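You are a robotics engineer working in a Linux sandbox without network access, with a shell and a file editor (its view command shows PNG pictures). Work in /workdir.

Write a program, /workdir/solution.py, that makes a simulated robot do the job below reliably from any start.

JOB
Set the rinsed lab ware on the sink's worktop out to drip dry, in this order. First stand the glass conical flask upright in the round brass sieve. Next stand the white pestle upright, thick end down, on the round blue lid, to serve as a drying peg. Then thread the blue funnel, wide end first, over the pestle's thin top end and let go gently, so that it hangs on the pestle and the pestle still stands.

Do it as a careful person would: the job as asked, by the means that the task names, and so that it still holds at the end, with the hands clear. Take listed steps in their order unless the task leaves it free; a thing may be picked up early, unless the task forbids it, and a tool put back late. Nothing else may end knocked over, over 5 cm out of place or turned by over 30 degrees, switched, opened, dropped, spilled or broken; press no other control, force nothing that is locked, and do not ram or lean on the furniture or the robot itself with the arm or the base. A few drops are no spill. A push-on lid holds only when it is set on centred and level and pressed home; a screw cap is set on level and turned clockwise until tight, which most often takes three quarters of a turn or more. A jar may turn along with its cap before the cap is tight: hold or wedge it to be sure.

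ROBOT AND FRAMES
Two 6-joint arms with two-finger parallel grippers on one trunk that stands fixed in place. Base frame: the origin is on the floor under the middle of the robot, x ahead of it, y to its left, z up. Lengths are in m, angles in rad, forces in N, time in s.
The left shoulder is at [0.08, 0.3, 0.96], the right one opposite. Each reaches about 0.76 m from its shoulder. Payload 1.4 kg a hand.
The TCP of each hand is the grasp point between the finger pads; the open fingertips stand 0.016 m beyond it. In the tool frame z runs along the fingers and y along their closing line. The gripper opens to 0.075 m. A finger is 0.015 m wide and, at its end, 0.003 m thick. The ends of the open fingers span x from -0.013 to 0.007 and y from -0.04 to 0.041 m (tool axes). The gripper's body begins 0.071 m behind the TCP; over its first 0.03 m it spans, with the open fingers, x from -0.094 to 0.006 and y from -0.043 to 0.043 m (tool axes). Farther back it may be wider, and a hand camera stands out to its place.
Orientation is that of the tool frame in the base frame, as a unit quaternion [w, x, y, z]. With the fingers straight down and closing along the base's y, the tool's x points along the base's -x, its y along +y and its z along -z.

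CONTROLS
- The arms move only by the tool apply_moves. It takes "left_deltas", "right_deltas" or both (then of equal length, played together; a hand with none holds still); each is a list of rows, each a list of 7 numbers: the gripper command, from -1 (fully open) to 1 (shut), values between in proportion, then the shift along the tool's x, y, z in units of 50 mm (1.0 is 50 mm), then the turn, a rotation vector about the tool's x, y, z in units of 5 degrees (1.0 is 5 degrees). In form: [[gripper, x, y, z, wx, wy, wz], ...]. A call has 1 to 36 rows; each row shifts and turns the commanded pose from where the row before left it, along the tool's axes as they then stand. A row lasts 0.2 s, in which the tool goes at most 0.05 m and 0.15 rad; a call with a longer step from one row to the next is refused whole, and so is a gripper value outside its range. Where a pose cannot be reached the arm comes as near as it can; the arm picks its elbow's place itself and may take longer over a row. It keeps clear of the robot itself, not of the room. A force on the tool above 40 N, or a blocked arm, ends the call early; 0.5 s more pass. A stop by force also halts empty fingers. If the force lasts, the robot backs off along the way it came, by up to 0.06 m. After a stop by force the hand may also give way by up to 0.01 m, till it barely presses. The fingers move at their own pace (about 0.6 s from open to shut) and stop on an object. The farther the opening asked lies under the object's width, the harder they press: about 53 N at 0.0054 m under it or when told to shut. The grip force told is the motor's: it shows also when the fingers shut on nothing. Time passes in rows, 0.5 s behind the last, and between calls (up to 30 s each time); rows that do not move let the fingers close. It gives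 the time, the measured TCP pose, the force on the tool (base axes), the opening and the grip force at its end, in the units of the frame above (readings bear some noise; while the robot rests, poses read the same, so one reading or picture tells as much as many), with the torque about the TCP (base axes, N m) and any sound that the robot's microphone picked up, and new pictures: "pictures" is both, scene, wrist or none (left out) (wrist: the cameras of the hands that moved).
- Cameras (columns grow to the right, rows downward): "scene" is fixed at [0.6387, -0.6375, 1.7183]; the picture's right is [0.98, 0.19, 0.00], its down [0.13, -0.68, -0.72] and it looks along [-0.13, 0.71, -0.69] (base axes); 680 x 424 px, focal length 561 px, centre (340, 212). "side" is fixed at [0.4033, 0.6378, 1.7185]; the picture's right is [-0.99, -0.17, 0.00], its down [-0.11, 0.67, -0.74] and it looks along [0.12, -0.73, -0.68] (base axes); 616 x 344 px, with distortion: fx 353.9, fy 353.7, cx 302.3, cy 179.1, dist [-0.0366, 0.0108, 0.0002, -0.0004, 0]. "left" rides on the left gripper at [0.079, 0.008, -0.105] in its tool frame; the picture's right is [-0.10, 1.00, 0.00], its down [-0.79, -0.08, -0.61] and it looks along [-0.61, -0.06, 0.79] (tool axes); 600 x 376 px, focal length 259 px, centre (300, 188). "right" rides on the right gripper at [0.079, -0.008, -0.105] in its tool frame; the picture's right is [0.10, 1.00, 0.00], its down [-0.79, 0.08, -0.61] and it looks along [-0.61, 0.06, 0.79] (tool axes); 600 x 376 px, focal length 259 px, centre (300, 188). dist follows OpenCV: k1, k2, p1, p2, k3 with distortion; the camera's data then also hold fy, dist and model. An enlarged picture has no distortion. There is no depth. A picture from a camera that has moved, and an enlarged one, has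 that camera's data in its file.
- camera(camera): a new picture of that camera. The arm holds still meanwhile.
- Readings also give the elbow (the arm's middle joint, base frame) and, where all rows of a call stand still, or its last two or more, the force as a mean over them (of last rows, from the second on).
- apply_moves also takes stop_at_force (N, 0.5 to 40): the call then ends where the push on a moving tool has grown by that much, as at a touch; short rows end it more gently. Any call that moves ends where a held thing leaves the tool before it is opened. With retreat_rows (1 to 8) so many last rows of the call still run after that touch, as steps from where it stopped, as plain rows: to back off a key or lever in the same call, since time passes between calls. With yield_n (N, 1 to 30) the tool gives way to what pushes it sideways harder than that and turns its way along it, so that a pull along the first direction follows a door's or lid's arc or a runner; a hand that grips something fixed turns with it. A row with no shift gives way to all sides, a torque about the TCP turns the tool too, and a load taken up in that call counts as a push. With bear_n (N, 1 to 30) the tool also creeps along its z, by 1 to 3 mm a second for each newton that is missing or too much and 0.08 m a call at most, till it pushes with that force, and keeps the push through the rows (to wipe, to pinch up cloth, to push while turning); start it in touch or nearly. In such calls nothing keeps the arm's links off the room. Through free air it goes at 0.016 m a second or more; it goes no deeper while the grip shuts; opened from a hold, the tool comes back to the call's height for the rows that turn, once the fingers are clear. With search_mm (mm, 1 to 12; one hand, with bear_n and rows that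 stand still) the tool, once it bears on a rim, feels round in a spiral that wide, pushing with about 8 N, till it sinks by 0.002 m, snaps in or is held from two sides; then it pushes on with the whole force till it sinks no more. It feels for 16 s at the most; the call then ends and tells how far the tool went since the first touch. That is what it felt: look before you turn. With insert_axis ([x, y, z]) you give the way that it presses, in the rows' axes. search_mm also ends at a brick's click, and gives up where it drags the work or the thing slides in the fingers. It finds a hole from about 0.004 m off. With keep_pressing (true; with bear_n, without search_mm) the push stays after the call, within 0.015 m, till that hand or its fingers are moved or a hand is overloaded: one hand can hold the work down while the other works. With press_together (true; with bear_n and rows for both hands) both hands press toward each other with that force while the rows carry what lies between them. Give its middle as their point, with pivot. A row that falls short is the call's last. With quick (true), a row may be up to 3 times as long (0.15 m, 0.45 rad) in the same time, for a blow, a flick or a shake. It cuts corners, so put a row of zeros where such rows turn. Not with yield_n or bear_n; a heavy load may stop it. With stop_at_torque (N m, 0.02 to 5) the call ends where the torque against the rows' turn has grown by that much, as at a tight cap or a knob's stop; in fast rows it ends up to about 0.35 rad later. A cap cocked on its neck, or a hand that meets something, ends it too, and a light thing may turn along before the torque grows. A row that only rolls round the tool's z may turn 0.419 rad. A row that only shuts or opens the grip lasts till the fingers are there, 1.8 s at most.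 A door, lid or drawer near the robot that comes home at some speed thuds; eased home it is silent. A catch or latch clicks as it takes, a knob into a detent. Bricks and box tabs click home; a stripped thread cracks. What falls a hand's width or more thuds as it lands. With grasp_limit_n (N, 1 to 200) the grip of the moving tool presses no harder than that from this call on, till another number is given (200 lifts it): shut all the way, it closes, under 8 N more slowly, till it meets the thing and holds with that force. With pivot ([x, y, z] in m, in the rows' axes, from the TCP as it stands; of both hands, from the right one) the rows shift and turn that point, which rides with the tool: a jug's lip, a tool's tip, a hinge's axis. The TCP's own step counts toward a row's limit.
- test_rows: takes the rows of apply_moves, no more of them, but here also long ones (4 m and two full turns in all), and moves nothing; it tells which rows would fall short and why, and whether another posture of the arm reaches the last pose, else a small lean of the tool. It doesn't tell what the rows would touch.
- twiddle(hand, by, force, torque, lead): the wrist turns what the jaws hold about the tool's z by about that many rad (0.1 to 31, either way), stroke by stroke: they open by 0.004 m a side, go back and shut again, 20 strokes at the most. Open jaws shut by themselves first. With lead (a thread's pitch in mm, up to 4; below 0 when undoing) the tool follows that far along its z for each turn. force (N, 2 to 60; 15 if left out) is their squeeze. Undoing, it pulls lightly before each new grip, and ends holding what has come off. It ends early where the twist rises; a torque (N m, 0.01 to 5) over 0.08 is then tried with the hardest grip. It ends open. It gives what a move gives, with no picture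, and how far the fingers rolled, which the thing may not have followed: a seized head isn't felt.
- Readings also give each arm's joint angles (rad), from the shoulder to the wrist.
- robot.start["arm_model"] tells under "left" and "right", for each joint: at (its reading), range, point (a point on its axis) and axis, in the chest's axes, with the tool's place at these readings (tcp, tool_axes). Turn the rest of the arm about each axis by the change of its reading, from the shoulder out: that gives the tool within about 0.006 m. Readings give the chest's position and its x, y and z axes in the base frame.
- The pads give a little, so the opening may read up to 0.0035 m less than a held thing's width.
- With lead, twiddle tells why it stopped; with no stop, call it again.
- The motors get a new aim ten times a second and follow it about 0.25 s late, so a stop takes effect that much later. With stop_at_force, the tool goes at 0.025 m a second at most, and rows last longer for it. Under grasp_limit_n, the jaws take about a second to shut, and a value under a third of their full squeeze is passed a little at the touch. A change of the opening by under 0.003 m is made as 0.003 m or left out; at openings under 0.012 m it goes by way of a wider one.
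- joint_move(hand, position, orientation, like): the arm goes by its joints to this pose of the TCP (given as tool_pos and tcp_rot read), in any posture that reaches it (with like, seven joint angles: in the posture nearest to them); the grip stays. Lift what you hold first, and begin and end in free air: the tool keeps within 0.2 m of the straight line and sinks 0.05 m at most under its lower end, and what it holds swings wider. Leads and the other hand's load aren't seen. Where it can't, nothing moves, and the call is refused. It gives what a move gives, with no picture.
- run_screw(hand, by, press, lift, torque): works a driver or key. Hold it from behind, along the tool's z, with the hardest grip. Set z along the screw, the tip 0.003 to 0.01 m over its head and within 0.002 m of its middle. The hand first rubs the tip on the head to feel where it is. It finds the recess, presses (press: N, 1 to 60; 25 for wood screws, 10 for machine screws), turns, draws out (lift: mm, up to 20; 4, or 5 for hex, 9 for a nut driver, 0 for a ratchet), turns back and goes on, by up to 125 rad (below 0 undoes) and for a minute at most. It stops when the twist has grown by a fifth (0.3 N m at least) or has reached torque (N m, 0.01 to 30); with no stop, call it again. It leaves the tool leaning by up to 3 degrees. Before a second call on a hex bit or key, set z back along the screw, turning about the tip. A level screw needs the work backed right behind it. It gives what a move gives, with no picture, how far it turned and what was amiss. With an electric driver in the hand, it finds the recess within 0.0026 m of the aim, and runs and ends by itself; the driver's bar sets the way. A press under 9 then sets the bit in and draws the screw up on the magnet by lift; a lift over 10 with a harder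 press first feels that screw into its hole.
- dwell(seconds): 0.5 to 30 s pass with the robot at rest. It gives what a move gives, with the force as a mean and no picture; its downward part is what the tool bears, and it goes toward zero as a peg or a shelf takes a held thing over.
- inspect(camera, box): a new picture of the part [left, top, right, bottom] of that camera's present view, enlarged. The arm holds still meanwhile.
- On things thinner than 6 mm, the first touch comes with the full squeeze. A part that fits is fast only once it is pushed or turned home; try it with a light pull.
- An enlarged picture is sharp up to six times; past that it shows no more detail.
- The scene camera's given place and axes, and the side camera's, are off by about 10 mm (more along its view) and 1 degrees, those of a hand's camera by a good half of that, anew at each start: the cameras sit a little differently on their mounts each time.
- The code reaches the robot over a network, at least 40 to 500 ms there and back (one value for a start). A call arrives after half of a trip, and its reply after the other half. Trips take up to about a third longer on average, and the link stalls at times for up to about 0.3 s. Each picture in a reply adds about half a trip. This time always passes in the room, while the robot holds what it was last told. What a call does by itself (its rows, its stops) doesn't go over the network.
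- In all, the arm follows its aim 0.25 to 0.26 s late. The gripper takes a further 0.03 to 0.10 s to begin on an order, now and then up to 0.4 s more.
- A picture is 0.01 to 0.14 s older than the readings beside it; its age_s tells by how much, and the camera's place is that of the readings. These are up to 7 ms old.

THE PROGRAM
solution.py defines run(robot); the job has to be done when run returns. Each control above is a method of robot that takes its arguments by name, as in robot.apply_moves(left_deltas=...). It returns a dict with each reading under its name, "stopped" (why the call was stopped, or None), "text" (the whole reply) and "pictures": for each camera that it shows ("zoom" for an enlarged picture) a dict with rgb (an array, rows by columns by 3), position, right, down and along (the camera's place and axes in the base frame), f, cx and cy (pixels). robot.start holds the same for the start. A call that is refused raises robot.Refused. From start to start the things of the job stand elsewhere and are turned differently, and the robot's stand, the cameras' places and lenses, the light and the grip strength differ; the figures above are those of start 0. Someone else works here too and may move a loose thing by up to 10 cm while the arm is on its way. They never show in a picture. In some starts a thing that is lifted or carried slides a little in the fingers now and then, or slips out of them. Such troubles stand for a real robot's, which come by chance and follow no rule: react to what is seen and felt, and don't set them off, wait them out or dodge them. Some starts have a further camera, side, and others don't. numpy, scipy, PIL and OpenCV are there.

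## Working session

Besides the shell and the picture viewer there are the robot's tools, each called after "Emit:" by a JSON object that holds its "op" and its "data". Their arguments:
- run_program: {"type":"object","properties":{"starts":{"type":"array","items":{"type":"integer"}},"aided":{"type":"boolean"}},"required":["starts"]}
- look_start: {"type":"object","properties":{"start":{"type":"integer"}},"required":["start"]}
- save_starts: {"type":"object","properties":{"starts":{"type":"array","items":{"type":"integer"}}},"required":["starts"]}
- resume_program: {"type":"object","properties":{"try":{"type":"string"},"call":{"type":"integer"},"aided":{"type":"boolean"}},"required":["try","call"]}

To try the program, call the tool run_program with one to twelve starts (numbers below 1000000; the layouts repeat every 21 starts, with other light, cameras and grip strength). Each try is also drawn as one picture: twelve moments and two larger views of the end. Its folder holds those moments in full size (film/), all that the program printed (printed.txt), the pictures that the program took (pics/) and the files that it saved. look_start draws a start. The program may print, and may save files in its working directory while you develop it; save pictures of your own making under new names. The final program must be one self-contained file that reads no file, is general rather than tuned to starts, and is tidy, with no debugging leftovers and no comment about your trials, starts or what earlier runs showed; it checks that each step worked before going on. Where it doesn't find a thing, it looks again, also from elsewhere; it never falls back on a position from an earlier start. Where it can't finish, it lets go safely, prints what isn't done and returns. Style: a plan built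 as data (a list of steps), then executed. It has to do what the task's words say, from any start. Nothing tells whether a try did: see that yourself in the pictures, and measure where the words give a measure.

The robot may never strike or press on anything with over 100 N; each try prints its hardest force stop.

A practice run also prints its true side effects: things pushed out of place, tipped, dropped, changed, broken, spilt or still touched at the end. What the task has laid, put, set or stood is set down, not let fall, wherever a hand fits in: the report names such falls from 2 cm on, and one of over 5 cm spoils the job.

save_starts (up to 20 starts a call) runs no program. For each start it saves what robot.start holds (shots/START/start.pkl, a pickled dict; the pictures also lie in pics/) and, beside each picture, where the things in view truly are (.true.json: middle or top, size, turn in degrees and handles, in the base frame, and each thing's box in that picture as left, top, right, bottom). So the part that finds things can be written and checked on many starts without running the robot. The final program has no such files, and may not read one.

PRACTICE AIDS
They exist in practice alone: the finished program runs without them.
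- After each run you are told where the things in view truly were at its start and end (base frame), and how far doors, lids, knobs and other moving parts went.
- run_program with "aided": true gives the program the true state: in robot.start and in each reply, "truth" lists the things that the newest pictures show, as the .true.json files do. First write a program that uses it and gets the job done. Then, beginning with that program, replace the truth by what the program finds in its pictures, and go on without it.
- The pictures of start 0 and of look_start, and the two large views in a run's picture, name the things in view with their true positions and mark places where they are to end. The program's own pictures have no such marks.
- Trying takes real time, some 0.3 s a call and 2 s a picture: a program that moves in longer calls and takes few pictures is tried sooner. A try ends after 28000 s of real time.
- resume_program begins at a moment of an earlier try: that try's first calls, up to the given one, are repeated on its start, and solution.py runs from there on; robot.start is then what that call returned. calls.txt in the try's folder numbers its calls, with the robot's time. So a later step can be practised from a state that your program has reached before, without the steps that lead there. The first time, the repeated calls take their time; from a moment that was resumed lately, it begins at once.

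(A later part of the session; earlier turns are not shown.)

Emit:
{"op": "run_program", "data": {"starts": [42,45,47,48,51,52,54,58,59,69,70,79], "aided": true}}

```text
start 42: the program ran to its end; ended at 281 s after 241 calls; force stops 0; side effects: none; picture: runs/025_start42/film.png
truly, at the start (base frame, m): conical flask middle [0.734, 0.037, 0.982], turned 56.0 degrees; test sieve middle [0.552, 0.2, 0.935], turned -180.0 degrees; porcelain pestle middle [0.714, -0.201, 0.97], turned -6.0 degrees; quicklime tub lid middle [0.5, 0.006, 0.916], turned 175.0 degrees; funnel middle [0.666, -0.101, 0.972], turned -5.0 degrees
truly, at the end (base frame, m): conical flask middle [0.543, 0.191, 0.992], turned 101.0 degrees; test sieve middle [0.552, 0.2, 0.935], turned 180.0 degrees; porcelain pestle middle [0.502, 0.006, 0.974], turned 21.0 degrees; quicklime tub lid middle [0.501, 0.007, 0.916], turned 175.0 degrees; funnel middle [0.512, 0.008, 1.026], turned 12.0 degrees
truly, parts that move: lime remover bottle trigger turns from 0 (shut) to 20 (open) degrees: -0 at the start, -0 to -0 on the way, -0 at the end
the flask has moved

start 45: the program ran to its end; ended at 256 s after 211 calls; force stops 0; side effects: conical flask tipped; pestle tipped; conical flask was dropped, not set down; picture: runs/025_start45/film.png
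truly, at the start (base frame, m): conical flask middle [0.773, 0.102, 0.982], turned 68.0 degrees; test sieve middle [0.572, 0.192, 0.937], turned -95.0 degrees; porcelain pestle middle [0.731, -0.077, 0.97], turned -95.0 degrees; quicklime tub lid middle [0.593, -0.03, 0.916], turned -180.0 degrees; funnel middle [0.568, -0.208, 0.972], turned 44.0 degrees
truly, at the end (base frame, m): conical flask middle [0.885, -0.048, 0.94], turned 150.0 degrees; test sieve middle [0.572, 0.192, 0.937], turned -95.0 degrees; porcelain pestle middle [0.72, -0.163, 0.924], turned 28.0 degrees; quicklime tub lid middle [0.593, -0.03, 0.916], turned -180.0 degrees; funnel middle [0.568, -0.208, 0.972], turned 44.0 degrees
truly, parts that move: lime remover bottle trigger turns from 0 (shut) to 20 (open) degrees: -0 at the start, -0 to -0 on the way, -0 at the end
the left arm stopped: stopped in row 5 (left hand): the held thing left the tool; the commanded pose is now the measured one
not found standing: flask
not found standing: flask
not found standing: flask
not found standing: flask
the pestle has moved
Not done: stand the flask upright in the sieve
Not done: stand the pestle upright on the lid
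Not done: hang the funnel on the pestle

start 47: the program ran to its end; ended at 218 s after 238 calls; force stops 0; side effects: none; picture: runs/025_start47/film.png
truly, at the start (base frame, m): conical flask middle [0.807, 0.125, 0.982], turned -48.0 degrees; test sieve middle [0.618, 0.28, 0.937], turned 2.0 degrees; porcelain pestle middle [0.792, -0.116, 0.97], turned 104.0 degrees; quicklime tub lid middle [0.628, 0.081, 0.916], turned 178.0 degrees; funnel middle [0.604, -0.086, 0.972], turned -171.0 degrees
truly, at the end (base frame, m): conical flask middle [0.592, 0.283, 0.994], turned -46.0 degrees; test sieve middle [0.618, 0.28, 0.937], turned 2.0 degrees; porcelain pestle middle [0.628, 0.083, 0.974], turned 124.0 degrees; quicklime tub lid middle [0.629, 0.081, 0.916], turned 178.0 degrees; funnel middle [0.619, 0.079, 1.024], turned -158.0 degrees
truly, parts that move: lime remover bottle trigger turns from 0 (shut) to 20 (open) degrees: -0 at the start, -0 to -0 on the way, -0 at the end

start 48: the program ran to its end; ended at 192 s after 216 calls; force stops 0; side effects: none; picture: runs/025_start48/film.png
truly, at the start (base frame, m): conical flask middle [0.747, -0.075, 0.982], turned 46.0 degrees; test sieve middle [0.697, 0.131, 0.937], turned 53.0 degrees; porcelain pestle middle [0.561, -0.272, 0.97], turned -47.0 degrees; quicklime tub lid middle [0.545, -0.022, 0.916], turned 135.0 degrees; funnel middle [0.433, -0.131, 0.972], turned -62.0 degrees; lime remover bottle middle [0.686, -0.418, 1.045], turned 135.0 degrees
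truly, at the end (base frame, m): conical flask middle [0.673, 0.117, 0.994], turned 63.0 degrees; test sieve middle [0.697, 0.131, 0.937], turned 53.0 degrees; porcelain pestle middle [0.545, -0.014, 0.974], turned -40.0 degrees; quicklime tub lid middle [0.545, -0.022, 0.916], turned 135.0 degrees; funnel middle [0.551, -0.023, 1.025], turned -58.0 degrees
truly, parts that move: lime remover bottle trigger turns from 0 (shut) to 20 (open) degrees: -0 at the start, -0 to -0 on the way, -0 at the end
the flask has moved

start 51: the program ran to its end; ended at 568 s after 409 calls; force stops 0; side effects: none; picture: runs/025_start51/film.png
truly, at the start (base frame, m): conical flask middle [0.789, -0.137, 0.982], turned -117.0 degrees; test sieve middle [0.757, 0.141, 0.935], turned -53.0 degrees; porcelain pestle middle [0.646, -0.233, 0.97], turned -64.0 degrees; quicklime tub lid middle [0.606, -0.002, 0.916], turned 135.0 degrees; funnel middle [0.464, -0.084, 0.972], turned -59.0 degrees; lime remover bottle middle [0.748, -0.398, 1.045], turned 135.0 degrees
truly, at the end (base frame, m): conical flask middle [0.744, 0.146, 0.992], turned -68.0 degrees; test sieve middle [0.757, 0.141, 0.935], turned -53.0 degrees; porcelain pestle middle [0.613, -0.005, 0.974], turned -22.0 degrees; quicklime tub lid middle [0.607, -0.001, 0.916], turned 135.0 degrees; funnel middle [0.618, -0.013, 1.025], turned -59.0 degrees
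truly, parts that move: lime remover bottle trigger turns from 0 (shut) to 20 (open) degrees: -0 at the start, -0 to -0 on the way, -0 at the end
the flask has moved

start 52: the program ran to its end; ended at 160 s after 192 calls; force stops 0; side effects: conical flask tipped; conical flask was dropped, not set down; conical flask was let fall 10 cm into its place; picture: runs/025_start52/film.png
truly, at the start (base frame, m): conical flask middle [0.831, 0.216, 0.982], turned 99.0 degrees; test sieve middle [0.721, 0.396, 0.937], turned 135.0 degrees; porcelain pestle middle [0.747, 0.096, 0.97], turned 139.0 degrees; quicklime tub lid middle [0.561, 0.25, 0.916], turned -128.0 degrees; funnel middle [0.512, 0.034, 0.972], turned 123.0 degrees; lime remover bottle middle [0.736, -0.128, 1.045], turned 135.0 degrees; cupboard door middle [0.493, 0.3, 0.515], turned to 0.0 degrees (shut 0.0, open 94.0)
truly, at the end (base frame, m): conical flask middle [0.687, 0.12, 0.94], turned 172.0 degrees; test sieve middle [0.721, 0.396, 0.937], turned 135.0 degrees; porcelain pestle middle [0.747, 0.096, 0.97], turned 139.0 degrees; quicklime tub lid middle [0.561, 0.25, 0.916], turned -128.0 degrees; funnel middle [0.554, 0.076, 0.972], turned 122.0 degrees
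truly, parts that move: cupboard door turns from 0 (shut) to 94 (open) degrees: 0 at the start, 0 to 0 on the way, 0 at the end; lime remover bottle trigger turns from 0 (shut) to 20 (open) degrees: -0 at the start, -0 to -0 on the way, -0 at the end; tap lever turns from 0 (shut) to 40 (open) degrees: -0 at the start, -0 to -0 on the way, -0 at the end; tap spout turns from 0 (shut) to 60 (open) degrees: 0 at the start, 0 to 0 on the way, 0 at the end
the funnel has moved
the left arm stopped: stopped in row 9 (left hand): the held thing left the tool; the commanded pose is now the measured one
not found standing: flask
not found standing: flask
not found standing: flask
not found standing: flask
Not done: stand the flask upright in the sieve
Not done: stand the pestle upright on the lid
Not done: hang the funnel on the pestle

start 54: the program ran to its end; ended at 440 s after 430 calls; force stops 0; side effects: spray was pushed out of place; picture: runs/025_start54/film.png
truly, at the start (base frame, m): conical flask middle [0.828, -0.218, 0.982], turned 117.0 degrees; test sieve middle [0.76, 0.094, 0.935], turned 89.0 degrees; porcelain pestle middle [0.599, -0.257, 0.97], turned -158.0 degrees; quicklime tub lid middle [0.541, -0.05, 0.916], turned -33.0 degrees; funnel middle [0.467, -0.197, 0.972], turned 135.0 degrees
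truly, at the end (base frame, m): conical flask middle [0.746, 0.099, 0.992], turned -178.0 degrees; test sieve middle [0.76, 0.094, 0.935], turned 89.0 degrees; porcelain pestle middle [0.541, -0.049, 0.974], turned -156.0 degrees; quicklime tub lid middle [0.541, -0.05, 0.916], turned -33.0 degrees; funnel middle [0.532, -0.044, 1.025], turned 151.0 degrees
truly, parts that move: lime remover bottle trigger turns from 0 (shut) to 20 (open) degrees: -0 at the start, -0 to -0 on the way, -0 at the end
the fingers fall short of the flask

start 58: the program ran to its end; ended at 211 s after 252 calls; force stops 0; side effects: none; picture: runs/025_start58/film.png
truly, at the start (base frame, m): conical flask middle [0.694, 0.032, 0.982], turned -10.0 degrees; test sieve middle [0.519, 0.1, 0.935], turned -180.0 degrees; porcelain pestle middle [0.653, -0.19, 0.97], turned 78.0 degrees; quicklime tub lid middle [0.519, -0.08, 0.916], turned -180.0 degrees; funnel middle [0.503, -0.277, 0.972], turned 20.0 degrees
truly, at the end (base frame, m): conical flask middle [0.52, 0.1, 0.992], turned -21.0 degrees; test sieve middle [0.519, 0.1, 0.935], turned -180.0 degrees; porcelain pestle middle [0.52, -0.079, 0.974], turned 103.0 degrees; quicklime tub lid middle [0.519, -0.08, 0.916], turned -180.0 degrees; funnel middle [0.527, -0.073, 1.026], turned 42.0 degrees
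truly, parts that move: lime remover bottle trigger turns from 0 (shut) to 20 (open) degrees: -0 at the start, -0 to -0 on the way, -0 at the end

start 59: the program ran to its end; ended at 211 s after 241 calls; force stops 0; side effects: none; picture: runs/025_start59/film.png
truly, at the start (base frame, m): conical flask middle [0.781, -0.223, 0.982], turned 44.0 degrees; test sieve middle [0.755, 0.053, 0.937], turned 40.0 degrees; porcelain pestle middle [0.554, -0.248, 0.97], turned 54.0 degrees; quicklime tub lid middle [0.586, -0.063, 0.916], turned 135.0 degrees; funnel middle [0.437, -0.172, 0.972], turned -92.0 degrees
truly, at the end (base frame, m): conical flask middle [0.73, 0.038, 0.994], turned 35.0 degrees; test sieve middle [0.755, 0.053, 0.937], turned 40.0 degrees; porcelain pestle middle [0.589, -0.062, 0.974], turned 52.0 degrees; quicklime tub lid middle [0.589, -0.063, 0.916], turned 135.0 degrees; funnel middle [0.589, -0.072, 1.025], turned -88.0 degrees
truly, parts that move: lime remover bottle trigger turns from 0 (shut) to 20 (open) degrees: -0 at the start, -0 to -0 on the way, -0 at the end

start 69: the program ran to its end; ended at 237 s after 213 calls; force stops 0; side effects: none; picture: runs/025_start69/film.png
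truly, at the start (base frame, m): conical flask middle [0.747, -0.075, 0.982], turned 46.0 degrees; test sieve middle [0.697, 0.131, 0.937], turned 53.0 degrees; porcelain pestle middle [0.561, -0.272, 0.97], turned -47.0 degrees; quicklime tub lid middle [0.545, -0.022, 0.916], turned 135.0 degrees; funnel middle [0.433, -0.131, 0.972], turned -62.0 degrees; lime remover bottle middle [0.686, -0.418, 1.045], turned 135.0 degrees
truly, at the end (base frame, m): conical flask middle [0.67, 0.117, 0.994], turned 62.0 degrees; test sieve middle [0.697, 0.131, 0.937], turned 53.0 degrees; porcelain pestle middle [0.546, -0.016, 0.974], turned -39.0 degrees; quicklime tub lid middle [0.545, -0.022, 0.916], turned 135.0 degrees; funnel middle [0.552, -0.024, 1.026], turned -57.0 degrees
truly, parts that move: lime remover bottle trigger turns from 0 (shut) to 20 (open) degrees: -0 at the start, -0 to -0 on the way, -0 at the end

start 70: the program ran to its end; ended at 194 s after 222 calls; force stops 0; side effects: none; picture: runs/025_start70/film.png
truly, at the start (base frame, m): conical flask middle [0.618, 0.399, 0.982], turned 11.0 degrees; test sieve middle [0.449, 0.567, 0.935], turned -75.0 degrees; porcelain pestle middle [0.602, 0.224, 0.97], turned -93.0 degrees; quicklime tub lid middle [0.377, 0.323, 0.916], turned 160.0 degrees; funnel middle [0.395, 0.154, 0.972], turned 12.0 degrees
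truly, at the end (base frame, m): conical flask middle [0.451, 0.571, 0.992], turned 35.0 degrees; test sieve middle [0.449, 0.567, 0.935], turned -75.0 degrees; porcelain pestle middle [0.38, 0.324, 0.974], turned -80.0 degrees; quicklime tub lid middle [0.378, 0.323, 0.916], turned 160.0 degrees; funnel middle [0.387, 0.331, 1.026], turned 42.0 degrees
truly, parts that move: lime remover bottle trigger turns from 0 (shut) to 20 (open) degrees: -0 at the start, -0 to -0 on the way, -0 at the end

start 79: the program ran to its end; ended at 256 s after 229 calls; force stops 0; side effects: none; picture: runs/025_start79/film.png
truly, at the start (base frame, m): conical flask middle [0.694, 0.032, 0.982], turned -10.0 degrees; test sieve middle [0.519, 0.1, 0.935], turned -180.0 degrees; porcelain pestle middle [0.653, -0.19, 0.97], turned 78.0 degrees; quicklime tub lid middle [0.519, -0.08, 0.916], turned -180.0 degrees; funnel middle [0.503, -0.277, 0.972], turned 20.0 degrees
truly, at the end (base frame, m): conical flask middle [0.522, 0.101, 0.992], turned -12.0 degrees; test sieve middle [0.519, 0.1, 0.935], turned -180.0 degrees; porcelain pestle middle [0.521, -0.079, 0.974], turned 103.0 degrees; quicklime tub lid middle [0.519, -0.08, 0.916], turned -180.0 degrees; funnel middle [0.528, -0.073, 1.026], turned 43.0 degrees
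truly, parts that move: lime remover bottle trigger turns from 0 (shut) to 20 (open) degrees: -0 at the start, -0 to -0 on the way, -0 at the end
```

```bash
cd /workdir; python dev/sum.py -v '025_start45' '025_start52' '025_start54' '025_start51'
```

```text
== 025_start45
 24 flask left r0.745 pitch14 [122. 14.] yaw0 | 75 TRUE MOVE pestle [-11. -86. -46.] tilt 95 to [720. -163. 924.] hands [195, 537] | 75 STOP held@5 None | 75 TROUBLE the left arm stopped: held@5 | GO ? | 76 TRUE MOVE flask [65. -16. 0.] tilt 99 to [859. -34. 940.] hands [201, 614] | 77 TRUE MOVE flask [26. -14. 0.] tilt 99 to [885. -48. 940.] hands [235, 672] | 78 FIND ['flask'] 0.13 | 83 FIND ['flask'] 0.65 | 86 FIND ['flask'] 0.3 | 91 FIND ['flask'] 0.65 | 94 FIND ['flask'] 0.3 | 99 FIND ['flask'] 0.65 | 103 confirm flask False [348. 454. 910.] true [885. -48. 940.] | 103 FIND ['flask'] 0.3 | 106 TROUBLE not found standing: flask | 106 FIND ['flask'] 0.13 | 111 FIND ['flask'] 0.65 | 114 FIND ['flask'] 0.3 | 119 FIND ['flask'] 0.65 | 122 FIND ['flask'] 0.3 | 127 FIND ['flask'] 0.65 | 132 confirm flask False [348. 454. 910.] true [885. -48. 940.] | 132 FIND ['flask'] 0.3 | 135 TROUBLE not found standing: flask | 135 FIND ['flask'] 0.13 | 140 FIND ['flask'] 0.65 | 143 FIND ['flask'] 0.3 | 148 FIND ['flask'] 0.65 | 151 FIND ['flask'] 0.3 | 156 FIND ['flask'] 0.65 | 160 confirm flask False [348. 454. 910.] true [885. -48. 940.] | 163 confirm flask False [696. 266. 910.] true [885. -48. 940.] | 163 FIND ['flask'] 0.3 | 166 TROUBLE not found standing: flask | 166 FIND ['flask'] 0.13 | 171 FIND ['flask'] 0.65 | 174 FIND ['flask'] 0.3 | 179 FIND ['flask'] 0.65 | 182 FIND ['flask'] 0.3 | 187 FIND ['flask'] 0.65 | 193 confirm flask False [696. 266. 910.] true [885. -48. 940.] | 194 confirm flask False [348.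 454. 910.] true [885. -48. 940.] | 194 FIND ['flask'] 0.3 | 197 TROUBLE not found standing: flask | 208 confirm pestle False [734.9 -84.6 909.7] true [720. -163. 924.] | 208 TROUBLE the pestle has moved | 211 END sim 247 real 669 cpu 44 pics 150
== 025_start52
 24 flask left r0.771 pitch-4 [122. 14.] yaw0 | 26 TRUE MOVE funnel [41.9 41.9 0.] tilt 0 to [559.3 67.5 972.] hands [349, 370] | 34 TROUBLE the funnel has moved |  34 flask left r0.767 pitch-8 [132. 8.7] yaw0 | 71 STOP held@9 None | 71 TROUBLE the left arm stopped: held@9 | GO ? | 74 FIND ['flask'] 0.13 | 78 FIND ['flask'] 0.65 | 81 FIND ['flask'] 0.3 | 86 FIND ['flask'] 0.65 | 89 FIND ['flask'] 0.3 | 94 FIND ['flask'] 0.65 | 97 FIND ['flask'] 0.3 | 100 TROUBLE not found standing: flask | 100 FIND ['flask'] 0.13 | 105 FIND ['flask'] 0.65 | 108 FIND ['flask'] 0.3 | 113 FIND ['flask'] 0.65 | 116 FIND ['flask'] 0.3 | 121 FIND ['flask'] 0.65 | 124 FIND ['flask'] 0.3 | 127 TROUBLE not found standing: flask | 127 FIND ['flask'] 0.13 | 132 FIND ['flask'] 0.65 | 135 FIND ['flask'] 0.3 | 140 FIND ['flask'] 0.65 | 143 FIND ['flask'] 0.3 | 148 FIND ['flask'] 0.65 | 151 FIND ['flask'] 0.3 | 154 TROUBLE not found standing: flask | 154 FIND ['flask'] 0.13 | 159 FIND ['flask'] 0.65 | 165 confirm flask False [452. 14. 910.] true [687. 120. 940.] | 165 FIND ['flask'] 0.3 | 170 FIND ['flask'] 0.65 | 176 confirm flask False [452. 14. 910.] true [687. 120. 940.] | 176 FIND ['flask'] 0.3 | 181 FIND ['flask'] 0.65 | 184 FIND ['flask'] 0.3 | 187 TROUBLE not found standing: flask | 192 END sim 160 real 639 cpu 42 pics 139
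== 025_start54
 24 flask right r0.775 pitch0 [132. 14.] yaw10 | 50 TROUBLE the fingers fall short of the flask | GO ? |  53 funnel right r0.425 pitch33 [112. -2.] yaw0 | 96 TRUE MOVE flask [-12. 13. 0.] tilt 0 to [814. -203. 982.] hands [708, 125] | 97 TRUE MOVE flask [-3. 2. 0.] tilt 0 to [811. -201. 982.] hands [691, 108] | 102 TRUE MOVE flask [-5. 3. 0.] tilt 0 to [806. -198. 982.] hands [687, 117] | 103 TRUE MOVE flask [-8. 6. 0.] tilt 0 to [798. -192. 982.] hands [682, 118] | 104 TRUE MOVE flask [-8. 5. 0.] tilt 0 to [790. -187. 982.] hands [672, 118] | 105 TRUE MOVE flask [-5. 3. 0.] tilt 0 to [785. -184. 982.] hands [663, 117] | 116 PLACE funnel None gap15.2 [32.4 115.2 -2.1] cost25 | GO [0.5 -0.5 0.3] tilt0.6/0  |  149 flask right r0.737 pitch4 [132. 3.3] yaw-10 | 188 PLACE flask None gap35.7 [4.7 130.5 2.] cost32 | GO [0.6 -0. -1.3] tilt0.3/0  |  221 flask left r0.742 pitch4 [122. 3.3] yaw-10 | GO [-1.8 -2. -3.1] tilt0.3/1  at[-14.5 3.8 1.4] | 290 TRUE MOVE flask [-1. -1. -5.] tilt 0 to [746. 99. 992.] hands [58, 581] |  295 pestle right r0.542 pitch26 [80. -2.] yaw20 | GO [-0.2 0.3 -0.9] tilt1.1/1  at[1.1 1.4 0.1] |  355 funnel right r0.428 pitch20 [88. -2.] yaw0 | GO [0.4 0.4 0.3] tilt0.9/1  at[2.9 1. 2.3] | 430 END sim 439 real 1053 cpu 93 pics 225
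== 025_start51
 24 flask right r0.751 pitch-4 [132. 3.3] yaw0 | 32 TRUE MOVE flask [37. 47. 0.] tilt 0 to [826. -90. 982.] hands [637, 214] | 33 TRUE MOVE flask [14. 17. 0.] tilt 0 to [840. -73. 982.] hands [644, 183] | 40 confirm flask False [793.3 -137.8 909.7] true [840. -73. 982.] | 40 TROUBLE the flask has moved | 40 FIND ['flask'] 0.13 |  46 funnel right r0.458 pitch41 [112. -2.] yaw0 | 94 TRUE MOVE flask [-1. -4. 0.] tilt 0 to [839. -77. 982.] hands [650, 114] | 95 TRUE MOVE flask [-2. -4. 0.] tilt 0 to [837. -81. 982.] hands [651, 107] | 98 TRUE MOVE flask [-3. -8. 0.] tilt 0 to [833. -91. 982.] hands [651, 101] | 99 TRUE MOVE flask [-9. -14. 0.] tilt 0 to [824. -105. 982.] hands [651, 104] | 100 TRUE MOVE flask [-8. -12. 0.] tilt 0 to [816. -117. 982.] hands [649, 105] | 101 TRUE MOVE flask [-9. -14. 0.] tilt 0 to [807. -131. 982.] hands [647, 106] | 102 TRUE MOVE flask [-10. -14. 0.] tilt 0 to [797. -145. 982.] hands [646, 105] | 110 PLACE funnel None gap15.3 [40.6 112.6 -2.5] cost25 | GO [-0.6 -0.9 0.1] tilt0.6/1  |  149 flask right r0.759 pitch-4 [132. 3.3] yaw0 | 176 PLACE flask None gap36.9 [-4.2 135.2 3.9] cost30 | GO [1.2 -0.3 0.5] tilt0.8/1  |  212 flask left r0.722 pitch8 [122. -2.] yaw-10 | GO [0.1 0.2 0.1] tilt0.4/1  at[-13.6 5.1 0.6] |  279 pestle right r0.594 pitch26 [80. -2.] yaw0 | GO [-0.8 -0.6 -2.2] tilt0.5/1  at[6.6 -3.4 -1.2] |  343 funnel right r0.460 pitch20 [88. -2.] yaw0 | GO [0.1 1.3 0.4] tilt0.2/0  at[0. 2.1 2.4] | 409 END sim 566 real 1195 cpu 81 pics 226
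```

View /workdir/runs/025_start54/film.png

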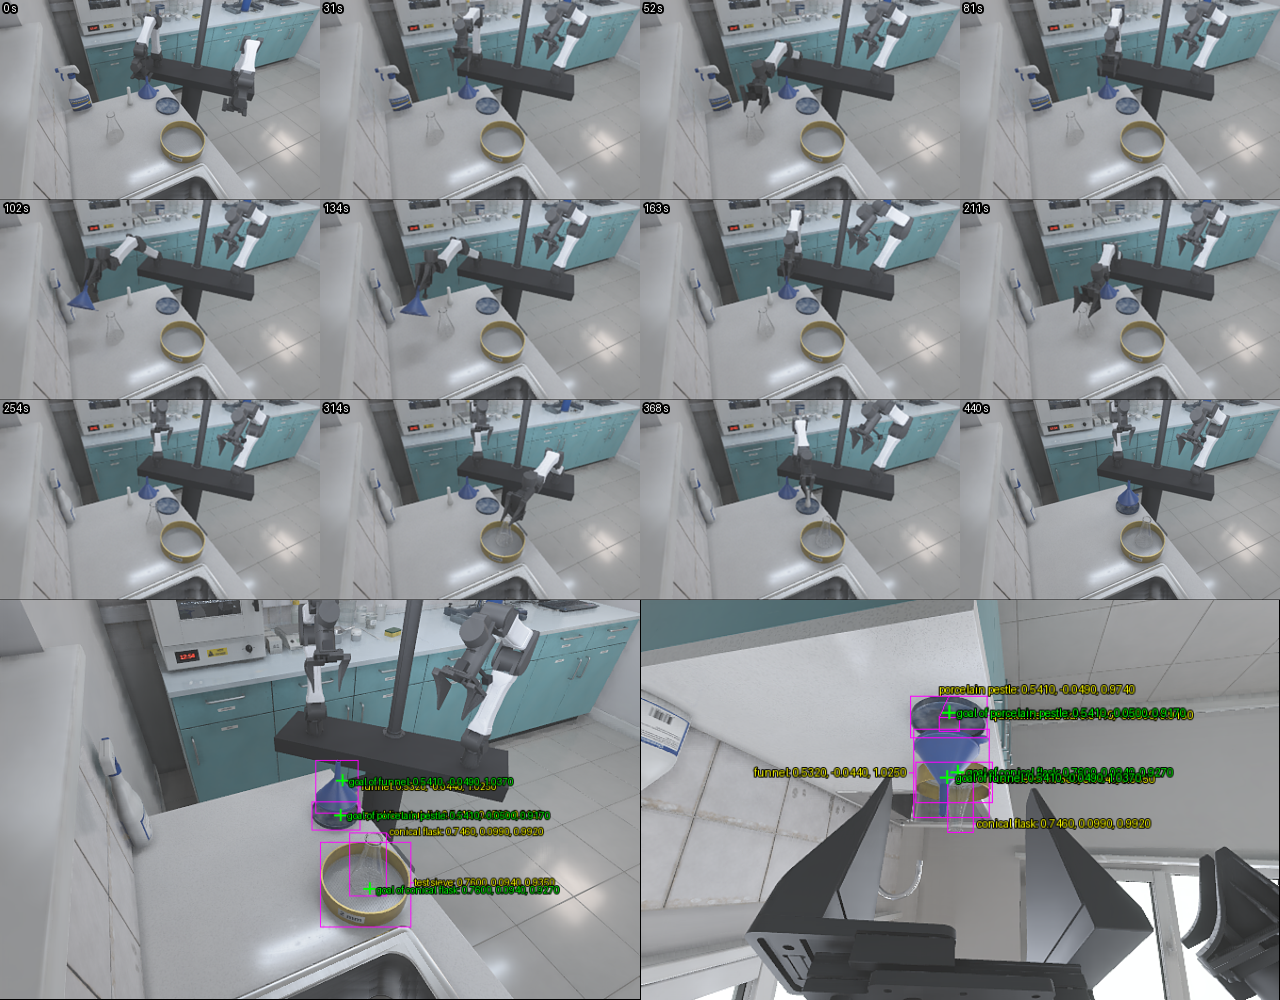

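View /workdir/runs/025_start45/film.png

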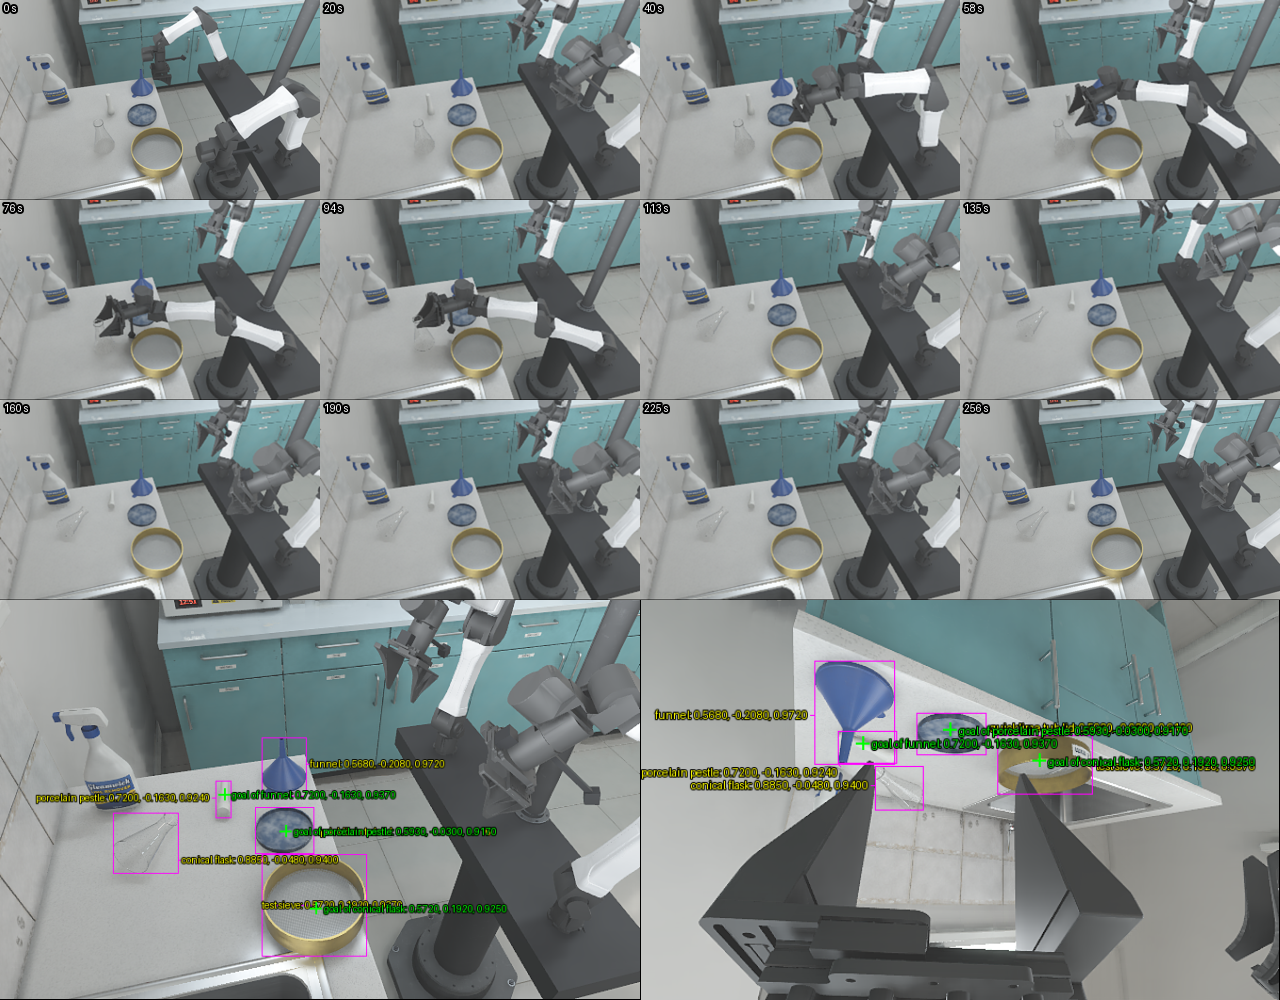

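```bash
cd /workdir; cat dev/show.sh; sh dev/show.sh 025_start45 50 78; echo; sh dev/show.sh 025_start52 55 74; cat dev/t11.py
```

```text
# show.sh run from to
awk -v a=$2 -v b=$3 '$1>=a && $1<=b' /workdir/runs/$1/out.txt | sed -E 's/ +/ /g; s/\[ /[/g; s/ \]/]/g' | cut -c1-200
 51 sc:fl35 le:fl17 flask err[-0.5 1.2 0.8] sd[1.6 1.8 0.6] tilt0.1/0 arm[11. -2. -22.][-0.8 5.2 1.8]
 54 slide miss [-0.3 0.2 -0.7 -0.1 0.3 -0.1] lead [2.1 2.4 -11. 0.6 0.8 0.1]
 56 sc:fl29 le:fl14 flask err[-0.7 1.3 0.8] sd[1.7 1.9 0.6] tilt0.1/0 arm[13. -4. -23.][-1. 5.2 2.2]
 62 slide miss [0.5 -0.3 -5. 0.2 0.4 -0.1] lead [1.4 0.9 -8.6 0.1 0.6 -0.1]
 64 sc:fl29 le:fl13 flask err[-0.7 1.3 0.8] sd[1.7 2. 0.6] tilt0.1/0 arm[14. -4. -23.][-1. 5.3 2.6]
 70 slide miss [-0.7 0.5 -0.2 0.1 0. -0.1] lead [-4.4 2.7 30. -1.6 -3.7 -0.1]
 73 sc:si5,fl42 ri:si6,fl16 le:fl8 flask err[-0.9 -0.3 -0.5] sd[1.8 2.1 1.] tilt1.2/1 arm[15. -4. -23.][-1. 5.4 2.8]
 73 PLACE flask sieve gap36.1 [-3.9 129.4 4.8] cost4
 75 TRUE MOVE pestle [-11. -86. -46.] tilt 95 to [720. -163. 924.] hands [195, 537]
 75 STOP stopped in row 5 (left hand): the held thing left the tool; the commanded pose is now the measured one None
 75 TROUBLE the left arm stopped: stopped in row 5 (left hand): the held thing left the tool; the commanded pose is now the measured one
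 75 LET GO
 76 TRUE MOVE flask [65. -16. 0.] tilt 99 to [859. -34. 940.] hands [201, 614]
 77 TRUE MOVE flask [26. -14. 0.] tilt 99 to [885. -48. 940.] hands [235, 672]
 78 FIND ['flask'] 0.13

 57 slide miss [-1.1 -0.7 1.9 0. -0.2 -0.2] lead [0.5 0.1 -7.3 -0.2 0.4 -0.]
 59 sc:fl29,pe18 le:fl17 flask err[0.6 -1.4 0.6] sd[1.2 2.5 0.7] tilt0.1/0 arm[-8. -6. -11.][0.2 1.4 2.]
 60 slide miss [0.9 -0.2 1.1 0.1 0. 0.] lead [1.4 -0.1 -6.2 -0.1 0.4 -0.]
 62 sc:fl19,pe17 le:fl13 flask err[0.6 -1.5 0.6] sd[1.4 2.6 0.7] tilt0.1/0 arm[-7. -5. -12.][0.4 1.5 2.]
 64 slide miss [5.4 -0.2 7.5 -0.2 -0.7 -0.] lead [-5.2 1.1 38.5 -0.6 -4.2 -0.]
 67 sc:si3,fl32,pe12 ri:si4,fu5,fl23,pe28 le:fl10 flask err[2.7 0.5 -2.2] sd[1.6 2.7 1.1] tilt2.3/1 arm[-5. -4. -14.][0.5 1.4 2.]
 67 PLACE flask sieve gap35.8 [-9.5 136. 9.8] cost4
 70 ri:si24,fu33,li35,fl20,pe28 le:fl12 arm[-5. -4. -14.][0.4 1.6 2.]
 71 STOP stopped in row 9 (left hand): the held thing left the tool; the commanded pose is now the measured one None
 71 TROUBLE the left arm stopped: stopped in row 9 (left hand): the held thing left the tool; the commanded pose is now the measured one
 71 LET GO
 74 FIND ['flask'] 0.13
# t11.py RUN side thing a b : thing's true middle in the read tool frame, per call
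from off import *
run,side,th,a,b=sys.argv[1:6]
L=pickle.load(open('../runs/%s/log.pkl'%run,'rb')); arm=Arm(Fake(L['start']),side); pose=arm.read; last=None
np.set_printoptions(precision=1)
for n,(name,k,r) in enumerate(L['calls'],1):
    if side+'_tool_pos' in r: pose=arm.reading(r)
    if not int(a)<=n<=int(b): continue
    t=[t for t in r.get('truth',[]) if t['name']==FULL[th]]
    o='%s %s tilt %s'%(pose.inverse().place(np.array(t[0]['centre']))*1e3,np.array(t[0]['centre'])*1e3,t[0].get('tilt')) if t and 'centre' in t[0] else ''
    if name=='apply_moves': print(n,'rows',len(k.get(side+'_deltas',[])),'t%.1f'%r['clock'],'gap%.1f F%.0f'%(1e3*r[side+'_finger_gap'],r[side+'_grasp_force']),arm.to_polar(pose)*[57.3,1e3,1e3,57.3,57.3,57.3],o)
    elif o!=last and o: print(n,'     ',o)
    last=o or last
```

```bash
cd /workdir/dev; python t11.py 025_start45 left flask 62 77; python t11.py 025_start52 left flask 58 74; cd ..; grep -l "held thing left" runs/*/out.txt runs/*/printed.txt 2>/dev/null | cut -d/ -f2 | sort -u | tr '\n' ' '; echo; ls runs | wc -l; ls runs | tr '\n' ' '
```

```text
62 rows 3 t81.8 gap75.0 F0 [ -16.3  723.3 1058.9   31.5   -9.6   -2.4] [79.   3.2  6.4] [773. 102. 982.] tilt 0
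65 rows 1 t85.3 gap36.1 F50 [ -16.3  723.7 1057.7   31.6   -9.6   -2.5] [76.8  2.4  6.1] [773. 101. 983.] tilt 1
66 rows 9 t88.2 gap36.1 F49 [ -16.4  722.9 1103.    31.7  -11.1   -3.1] [78.7  6.5  2.4] [ 770.  103. 1026.] tilt 2
67 rows 3 t89.7 gap36.1 F50 [ -16.3  723.6 1099.6   31.7  -10.3   -2.9] [78.9  6.3  1.7] [ 769.  103. 1022.] tilt 1
68 rows 3 t91.3 gap36.1 F50 [ -16.3  726.2 1065.8   31.4   -7.7   -1.1] [79.9  3.1  3. ] [770. 102. 987.] tilt 3
69 rows 3 t92.8 gap36.1 F50 [ -16.4  725.7 1070.9   31.6   -8.5   -1.7] [80.3  4.7  4. ] [771. 102. 992.] tilt 2
70 rows 3 t94.3 gap36.1 F50 [ -16.3  724.5 1082.9   31.7   -9.6   -2.6] [80.6  4.5  4.2] [ 772.  102. 1004.] tilt 1
74 rows 0 t98.5 gap36.1 F50 [ -16.3  724.4 1083.3   31.7   -9.6   -2.6] [80.   4.7  4.6] [ 772.  102. 1005.] tilt 1
75 rows 5 t101.7 gap0.0 F38 [ -17.5  702.5 1129.6   32.8  -12.1   -4.1] [ 200.5 -105.9   -6.9] [794. -18. 940.] tilt 99
76 rows 1 t103.0 gap6.0 F0 [ -17.5  702.8 1131.4   33.   -12.4   -4.3] [ 217.5 -136.6   47.8] [859. -34. 940.] tilt 99
77 rows 1 t104.5 gap75.0 F0 [ -17.5  702.8 1131.3   33.   -12.4   -4.3] [ 223.4 -156.9   68.8] [885. -48. 940.] tilt 99
58       [66.7  1.6 37.9] [831. 216. 982.] tilt 0
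60 rows 7 t54.9 gap75.0 F0 [  -6.3  765.2 1050.7   -0.3   -9.5   -2.1] [69.4  4.2 -1. ] [831. 216. 982.] tilt 0
63 rows 1 t57.2 gap35.8 F59 [  -6.3  766.1 1052.7   -0.3   -9.9   -2.2] [70.2  4.3 -2.4] [831. 216. 983.] tilt 0
64 rows 9 t59.7 gap35.8 F60 [  -6.3  760.7 1070.2   -0.3   -9.1   -2.1] [73.6  5.  -2.8] [825. 217. 997.] tilt 1
68 rows 3 t62.5 gap35.8 F60 [  -6.1  747.7 1079.1   -0.2   -8.4   -2.1] [72.6  2.3 -1.8] [ 812.  219. 1007.] tilt 2
71 rows 10 t66.1 gap0.0 F46 [  -4.2  659.1 1165.9    0.5  -12.7   -1.6] [ 219.3 -127.4  -71. ] [687. 120. 940.] tilt 99
72 rows 1 t67.1 gap6.0 F0 [  -4.2  659.  1166.     0.5  -12.7   -1.6] [ 219.4 -127.4  -70.9] [687. 120. 940.] tilt 99
73 rows 1 t68.3 gap75.0 F0 [  -4.2  659.  1166.2    0.5  -12.7   -1.6] [ 219.6 -127.3  -71. ] [687. 120. 940.] tilt 99
74 rows 11 t71.2 gap75.0 F0 [  -4.2  596.  1164.     0.9   10.4   -1.4] [ 216.1 -129.4   80.5] [687. 120. 940.] tilt 99
010_start1 015_start12 016_start62 016_start76 023_start62 024_start68 025_start45 025_start52 
86
002_start1 004_start0 005_start0 006_start0 006_start16 006_start2 006_start4 006_start7 006_start9 007_start0 007_start1 008_start0 008_start1 009_start0 010_start1 010_start10 010_start12 010_start19 010_start4 010_start5 011_start12 011_start17 011_start19 011_start3 011_start31 011_start5 011_start6 011_start9 012_start19 013_start12 013_start40 013_start41 013_start43 013_start44 013_start46 013_start49 013_start5 013_start50 013_start53 013_start55 013_start56 014_start12 015_start12 016_start57 016_start60 016_start61 016_start62 016_start63 016_start64 016_start65 016_start66 016_start71 016_start76 016_start77 016_start78 017_start66 018_start66 019_start66 020_start66 021_start66 022_start64 023_start62 024_start66 024_start67 024_start68 024_start72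 024_start73 024_start74 024_start75 024_start76 024_start82 024_start83 024_start87 024_start97 025_start42 025_start45 025_start47 025_start48 025_start51 025_start52 025_start54 025_start58 025_start59 025_start69 025_start70 025_start79 
```

```bash
cd /workdir/dev; cat > t20.py <<'E'
from off import *
import glob
np.set_printoptions(precision=0,suppress=True)
for d in sorted(glob.glob('../runs/0[12]*')):
    try: L=pickle.load(open(d+'/log.pkl','rb'))
    except Exception: continue
    T={}; prev={}
    for n,(name,k,r) in enumerate(L['calls'],1):
        before=dict(T)
        for t in r.get('truth',[]):
            if 'centre' in t: T[t['name']]=(np.array(t['centre'])*1e3,t.get('tilt'))
        if r.get('stopped') and 'held' in r['stopped']:
            side='left' if 'left hand' in r['stopped'] else 'right'
            p0,p1=np.array(prev[side+'_tool_pos'])*1e3,np.array(r[side+'_tool_pos'])*1e3
            print(d.split('/')[-1],n,side,r['stopped'][11:18],'of',len(k[side+'_deltas']),'gap0 %.1f F%.0f'%(prev[side+'_finger_gap']*1e3,prev[side+'_grasp_force']),'t%.0f'%r['clock'],p0,p1-p0,r.get('sound'))
            for nm in T:
                if nm in before and np.linalg.norm(T[nm][0]-before[nm][0])>3: print('      ',nm,before[nm],'->',T[nm])
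        if 'left_tool_pos' in r: prev=r
E
python t20.py
```

```text
010_start1 76 left row 5 ( of 5 gap0 36.8 F50 t82 [ 753.   10. 1064.] [-14.  24.  12.] None
       conical flask (array([765.,   8., 996.]), 2) -> (array([748.,  28., 982.]), 0)
010_start1 116 left row 6 ( of 10 gap0 35.8 F50 t121 [ 731.   37. 1049.] [-28.  41.  59.] None
       conical flask (array([729.,  38., 995.]), 3) -> (array([726.,  63., 982.]), 0)
015_start12 162 right row 1 ( of 3 gap0 38.2 F0 t252 [ 817. -282. 1085.] [-0.  0. 12.] None
       conical flask (array([ 822., -280., 1007.]), 1) -> (array([ 823., -279.,  982.]), 0)
016_start62 61 left row 9 ( of 9 gap0 36.3 F50 t56 [ 798.  155. 1058.] [-34.  74.  68.] None
       conical flask (array([ 800.,  150., 1003.]), 1) -> (array([806., 122., 940.]), 99)
016_start76 126 left row 7 ( of 10 gap0 16.0 F52 t143 [ 617.  101. 1044.] [20. 68. 30.] None
       porcelain pestle (array([613., 106., 974.]), 1) -> (array([622., 142., 970.]), 0)
024_start68 82 left row 6 ( of 10 gap0 36.9 F49 t80 [ 748.   91. 1078.] [-37.  44.  54.] None
       conical flask (array([757.,  90., 993.]), 1) -> (array([730., 109., 982.]), 0)
       quicklime tub lid (array([628.,  81., 916.]), 0) -> (array([625.,  80., 916.]), 0)
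025_start45 75 left row 5 ( of 5 gap0 36.1 F50 t102 [ 755.   96. 1083.] [-25.  -8.  46.] None
       conical flask (array([ 772.,  102., 1005.]), 1) -> (array([794., -18., 940.]), 99)
       porcelain pestle (array([731., -77., 970.]), 0) -> (array([ 720., -163.,  924.]), 95)
025_start52 71 left row 9 ( of 10 gap0 35.8 F60 t66 [ 803.  220. 1079.] [-86.  32.  87.] None
       conical flask (array([ 812.,  219., 1007.]), 2) -> (array([687., 120., 940.]), 99)
```

```bash
cd /workdir; ls shots/0 shots/0/pics; python - <<'E'
import json,glob,numpy as np
print(open(glob.glob('shots/6/pics/*scene*.true.json')[0]).read()[:1800])
for s in range(21):
    T={}
    for k in (s,s+21):
        for f in glob.glob('shots/%d/pics/*.true.json'%k):
            d=json.load(open(f)); d=d if isinstance(d,list) else d.get('things',d)
            for t in d:
                if 'centre' in t: T[t['name']]=t
    print(s,{n[:10]:(np.round(t['centre'][:2],2).tolist(),t.get('yaw')) if 'bottle' in n else np.round(t['centre'][:2],2).tolist() for n,t in T.items()})
E
```

```text
shots/0:
pics
start.pkl

shots/0/pics:
000_left.json
000_left.png
000_left.true.json
000_right.json
000_right.png
000_right.true.json
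000_scene.json
000_scene.png
000_scene.true.json
000_side.json
000_side.png
000_side.true.json
{"time_s": 0.0, "things": [{"name": "conical flask", "centre": [0.747, -0.075, 0.982], "size": [0.084, 0.084, 0.145], "yaw": 46.0, "tilt": 0, "foot_top_z": [0.91, 1.055], "box": [228, 246, 268, 317]}, {"name": "test sieve", "centre": [0.697, 0.131, 0.937], "size": [0.2, 0.2, 0.05], "yaw": 53.0, "tilt": 1, "foot_top_z": [0.91, 0.964], "box": [236, 317, 351, 424]}, {"name": "porcelain pestle", "centre": [0.561, -0.272, 0.97], "size": [0.036, 0.036, 0.12], "yaw": -47.0, "tilt": 0, "foot_top_z": [0.91, 1.03], "box": [300, 185, 315, 229]}, {"name": "quicklime tub lid", "centre": [0.545, -0.022, 0.916], "size": [0.135, 0.135, 0.012], "yaw": 135.0, "tilt": 0, "foot_top_z": [0.91, 0.922], "box": [314, 270, 378, 322]}, {"name": "funnel", "centre": [0.433, -0.131, 0.972], "size": [0.135, 0.115, 0.125], "yaw": -62.0, "tilt": 0, "foot_top_z": [0.91, 1.035], "box": [353, 210, 404, 271]}, {"name": "lime remover bottle", "centre": [0.686, -0.418, 1.045], "size": [0.111, 0.058, 0.27], "yaw": 135.0, "tilt": 0, "foot_top_z": [0.91, 1.18], "box": [213, 105, 267, 210]}]}
0 {'conical fl': [0.73, 0.04], 'test sieve': [0.55, 0.2], 'porcelain ': [0.71, -0.2], 'quicklime ': [0.5, 0.01], 'funnel': [0.67, -0.1]}
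1 {'conical fl': [0.77, 0.0], 'test sieve': [0.63, 0.23], 'porcelain ': [0.64, -0.12], 'quicklime ': [0.52, 0.02], 'funnel': [0.51, -0.17]}
2 {'conical fl': [0.74, 0.03], 'test sieve': [0.7, 0.37], 'porcelain ': [0.47, 0.01], 'quicklime ': [0.54, 0.22], 'funnel': [0.4, 0.13], 'lime remov': ([0.71, -0.2], None), 'cupboard d': [0.49, 0.3]}
3 {'conical fl': [0.77, 0.1], 'test sieve': [0.57, 0.19], 'porcelain ': [0.73, -0.08], 'quicklime ': [0.59, -0.03], 'funnel': [0.57, -0.21]}
4 {'conical fl': [0.75, -0.21], 'test sieve': [0.73, 0.12], 'porcelain ': [0.67, -0.18], 'quicklime ': [0.61, -0.01], 'funnel': [0.53, -0.2], 'lime remov': ([0.75, -0.41], 135.0)}
5 {'conical fl': [0.81, 0.12], 'test sieve': [0.62, 0.28], 'porcelain ': [0.79, -0.12], 'quicklime ': [0.63, 0.08], 'funnel': [0.6, -0.09]}
6 {'conical fl': [0.75, -0.08], 'test sieve': [0.7, 0.13], 'porcelain ': [0.56, -0.27], 'quicklime ': [0.55, -0.02], 'funnel': [0.43, -0.13], 'lime remov': ([0.69, -0.42], 135.0)}
7 {'conical fl': [0.62, 0.4], 'test sieve': [0.45, 0.57], 'porcelain ': [0.6, 0.22], 'quicklime ': [0.38, 0.32], 'funnel': [0.4, 0.15]}
8 {'conical fl': [0.66, 0.07], 'test sieve': [0.51, 0.25], 'porcelain ': [0.66, -0.14], 'quicklime ': [0.51, 0.07], 'funnel': [0.52, -0.15]}
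9 {'conical fl': [0.79, -0.14], 'test sieve': [0.76, 0.14], 'porcelain ': [0.65, -0.23], 'quicklime ': [0.61, -0.0], 'funnel': [0.46, -0.08], 'lime remov': ([0.75, -0.4], 135.0)}
10 {'conical fl': [0.83, 0.22], 'test sieve': [0.72, 0.4], 'porcelain ': [0.75, 0.1], 'quicklime ': [0.56, 0.25], 'funnel': [0.51, 0.03], 'lime remov': ([0.74, -0.13], 135.0), 'cupboard d': [0.49, 0.3]}
11 {'conical fl': [0.71, -0.01], 'test sieve': [0.55, 0.2], 'porcelain ': [0.75, -0.1], 'quicklime ': [0.53, -0.02], 'funnel': [0.64, -0.19]}
12 {'conical fl': [0.83, -0.22], 'test sieve': [0.76, 0.09], 'porcelain ': [0.6, -0.26], 'quicklime ': [0.54, -0.05], 'funnel': [0.47, -0.2]}
13 {'conical fl': [0.78, 0.18], 'test sieve': [0.72, 0.49], 'porcelain ': [0.62, 0.11], 'quicklime ': [0.6, 0.32], 'funnel': [0.44, 0.25]}
14 {'conical fl': [0.61, 0.08], 'test sieve': [0.7, 0.38], 'porcelain ': [0.54, -0.02], 'quicklime ': [0.52, 0.23], 'funnel': [0.41, 0.1], 'lime remov': ([0.7, -0.22], None), 'cupboard d': [0.49, 0.3]}
15 {'conical fl': [0.65, 0.16], 'test sieve': [0.71, 0.41], 'porcelain ': [0.63, 0.04], 'quicklime ': [0.52, 0.28], 'funnel': [0.45, 0.06], 'lime remov': ([0.69, -0.14], None), 'cupboard d': [0.49, 0.3]}
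16 {'conical fl': [0.69, 0.03], 'test sieve': [0.52, 0.1], 'porcelain ': [0.65, -0.19], 'quicklime ': [0.52, -0.08], 'funnel': [0.5, -0.28]}
17 {'conical fl': [0.78, -0.22], 'test sieve': [0.76, 0.05], 'porcelain ': [0.55, -0.25], 'quicklime ': [0.59, -0.06], 'funnel': [0.44, -0.17]}
18 {'conical fl': [0.75, 0.17], 'test sieve': [0.51, 0.21], 'porcelain ': [0.75, -0.08], 'quicklime ': [0.54, 0.02], 'funnel': [0.52, -0.16]}
19 {'conical fl': [0.78, 0.02], 'test sieve': [0.57, 0.19], 'porcelain ': [0.78, -0.13], 'quicklime ': [0.57, -0.03], 'funnel': [0.66, -0.23]}
20 {'conical fl': [0.8, 0.15], 'test sieve': [0.75, 0.35], 'porcelain ': [0.52, -0.05], 'quicklime ': [0.55, 0.26], 'funnel': [0.45, 0.06], 'lime remov': ([0.71, -0.21], None), 'cupboard d': [0.49, 0.3]}
```

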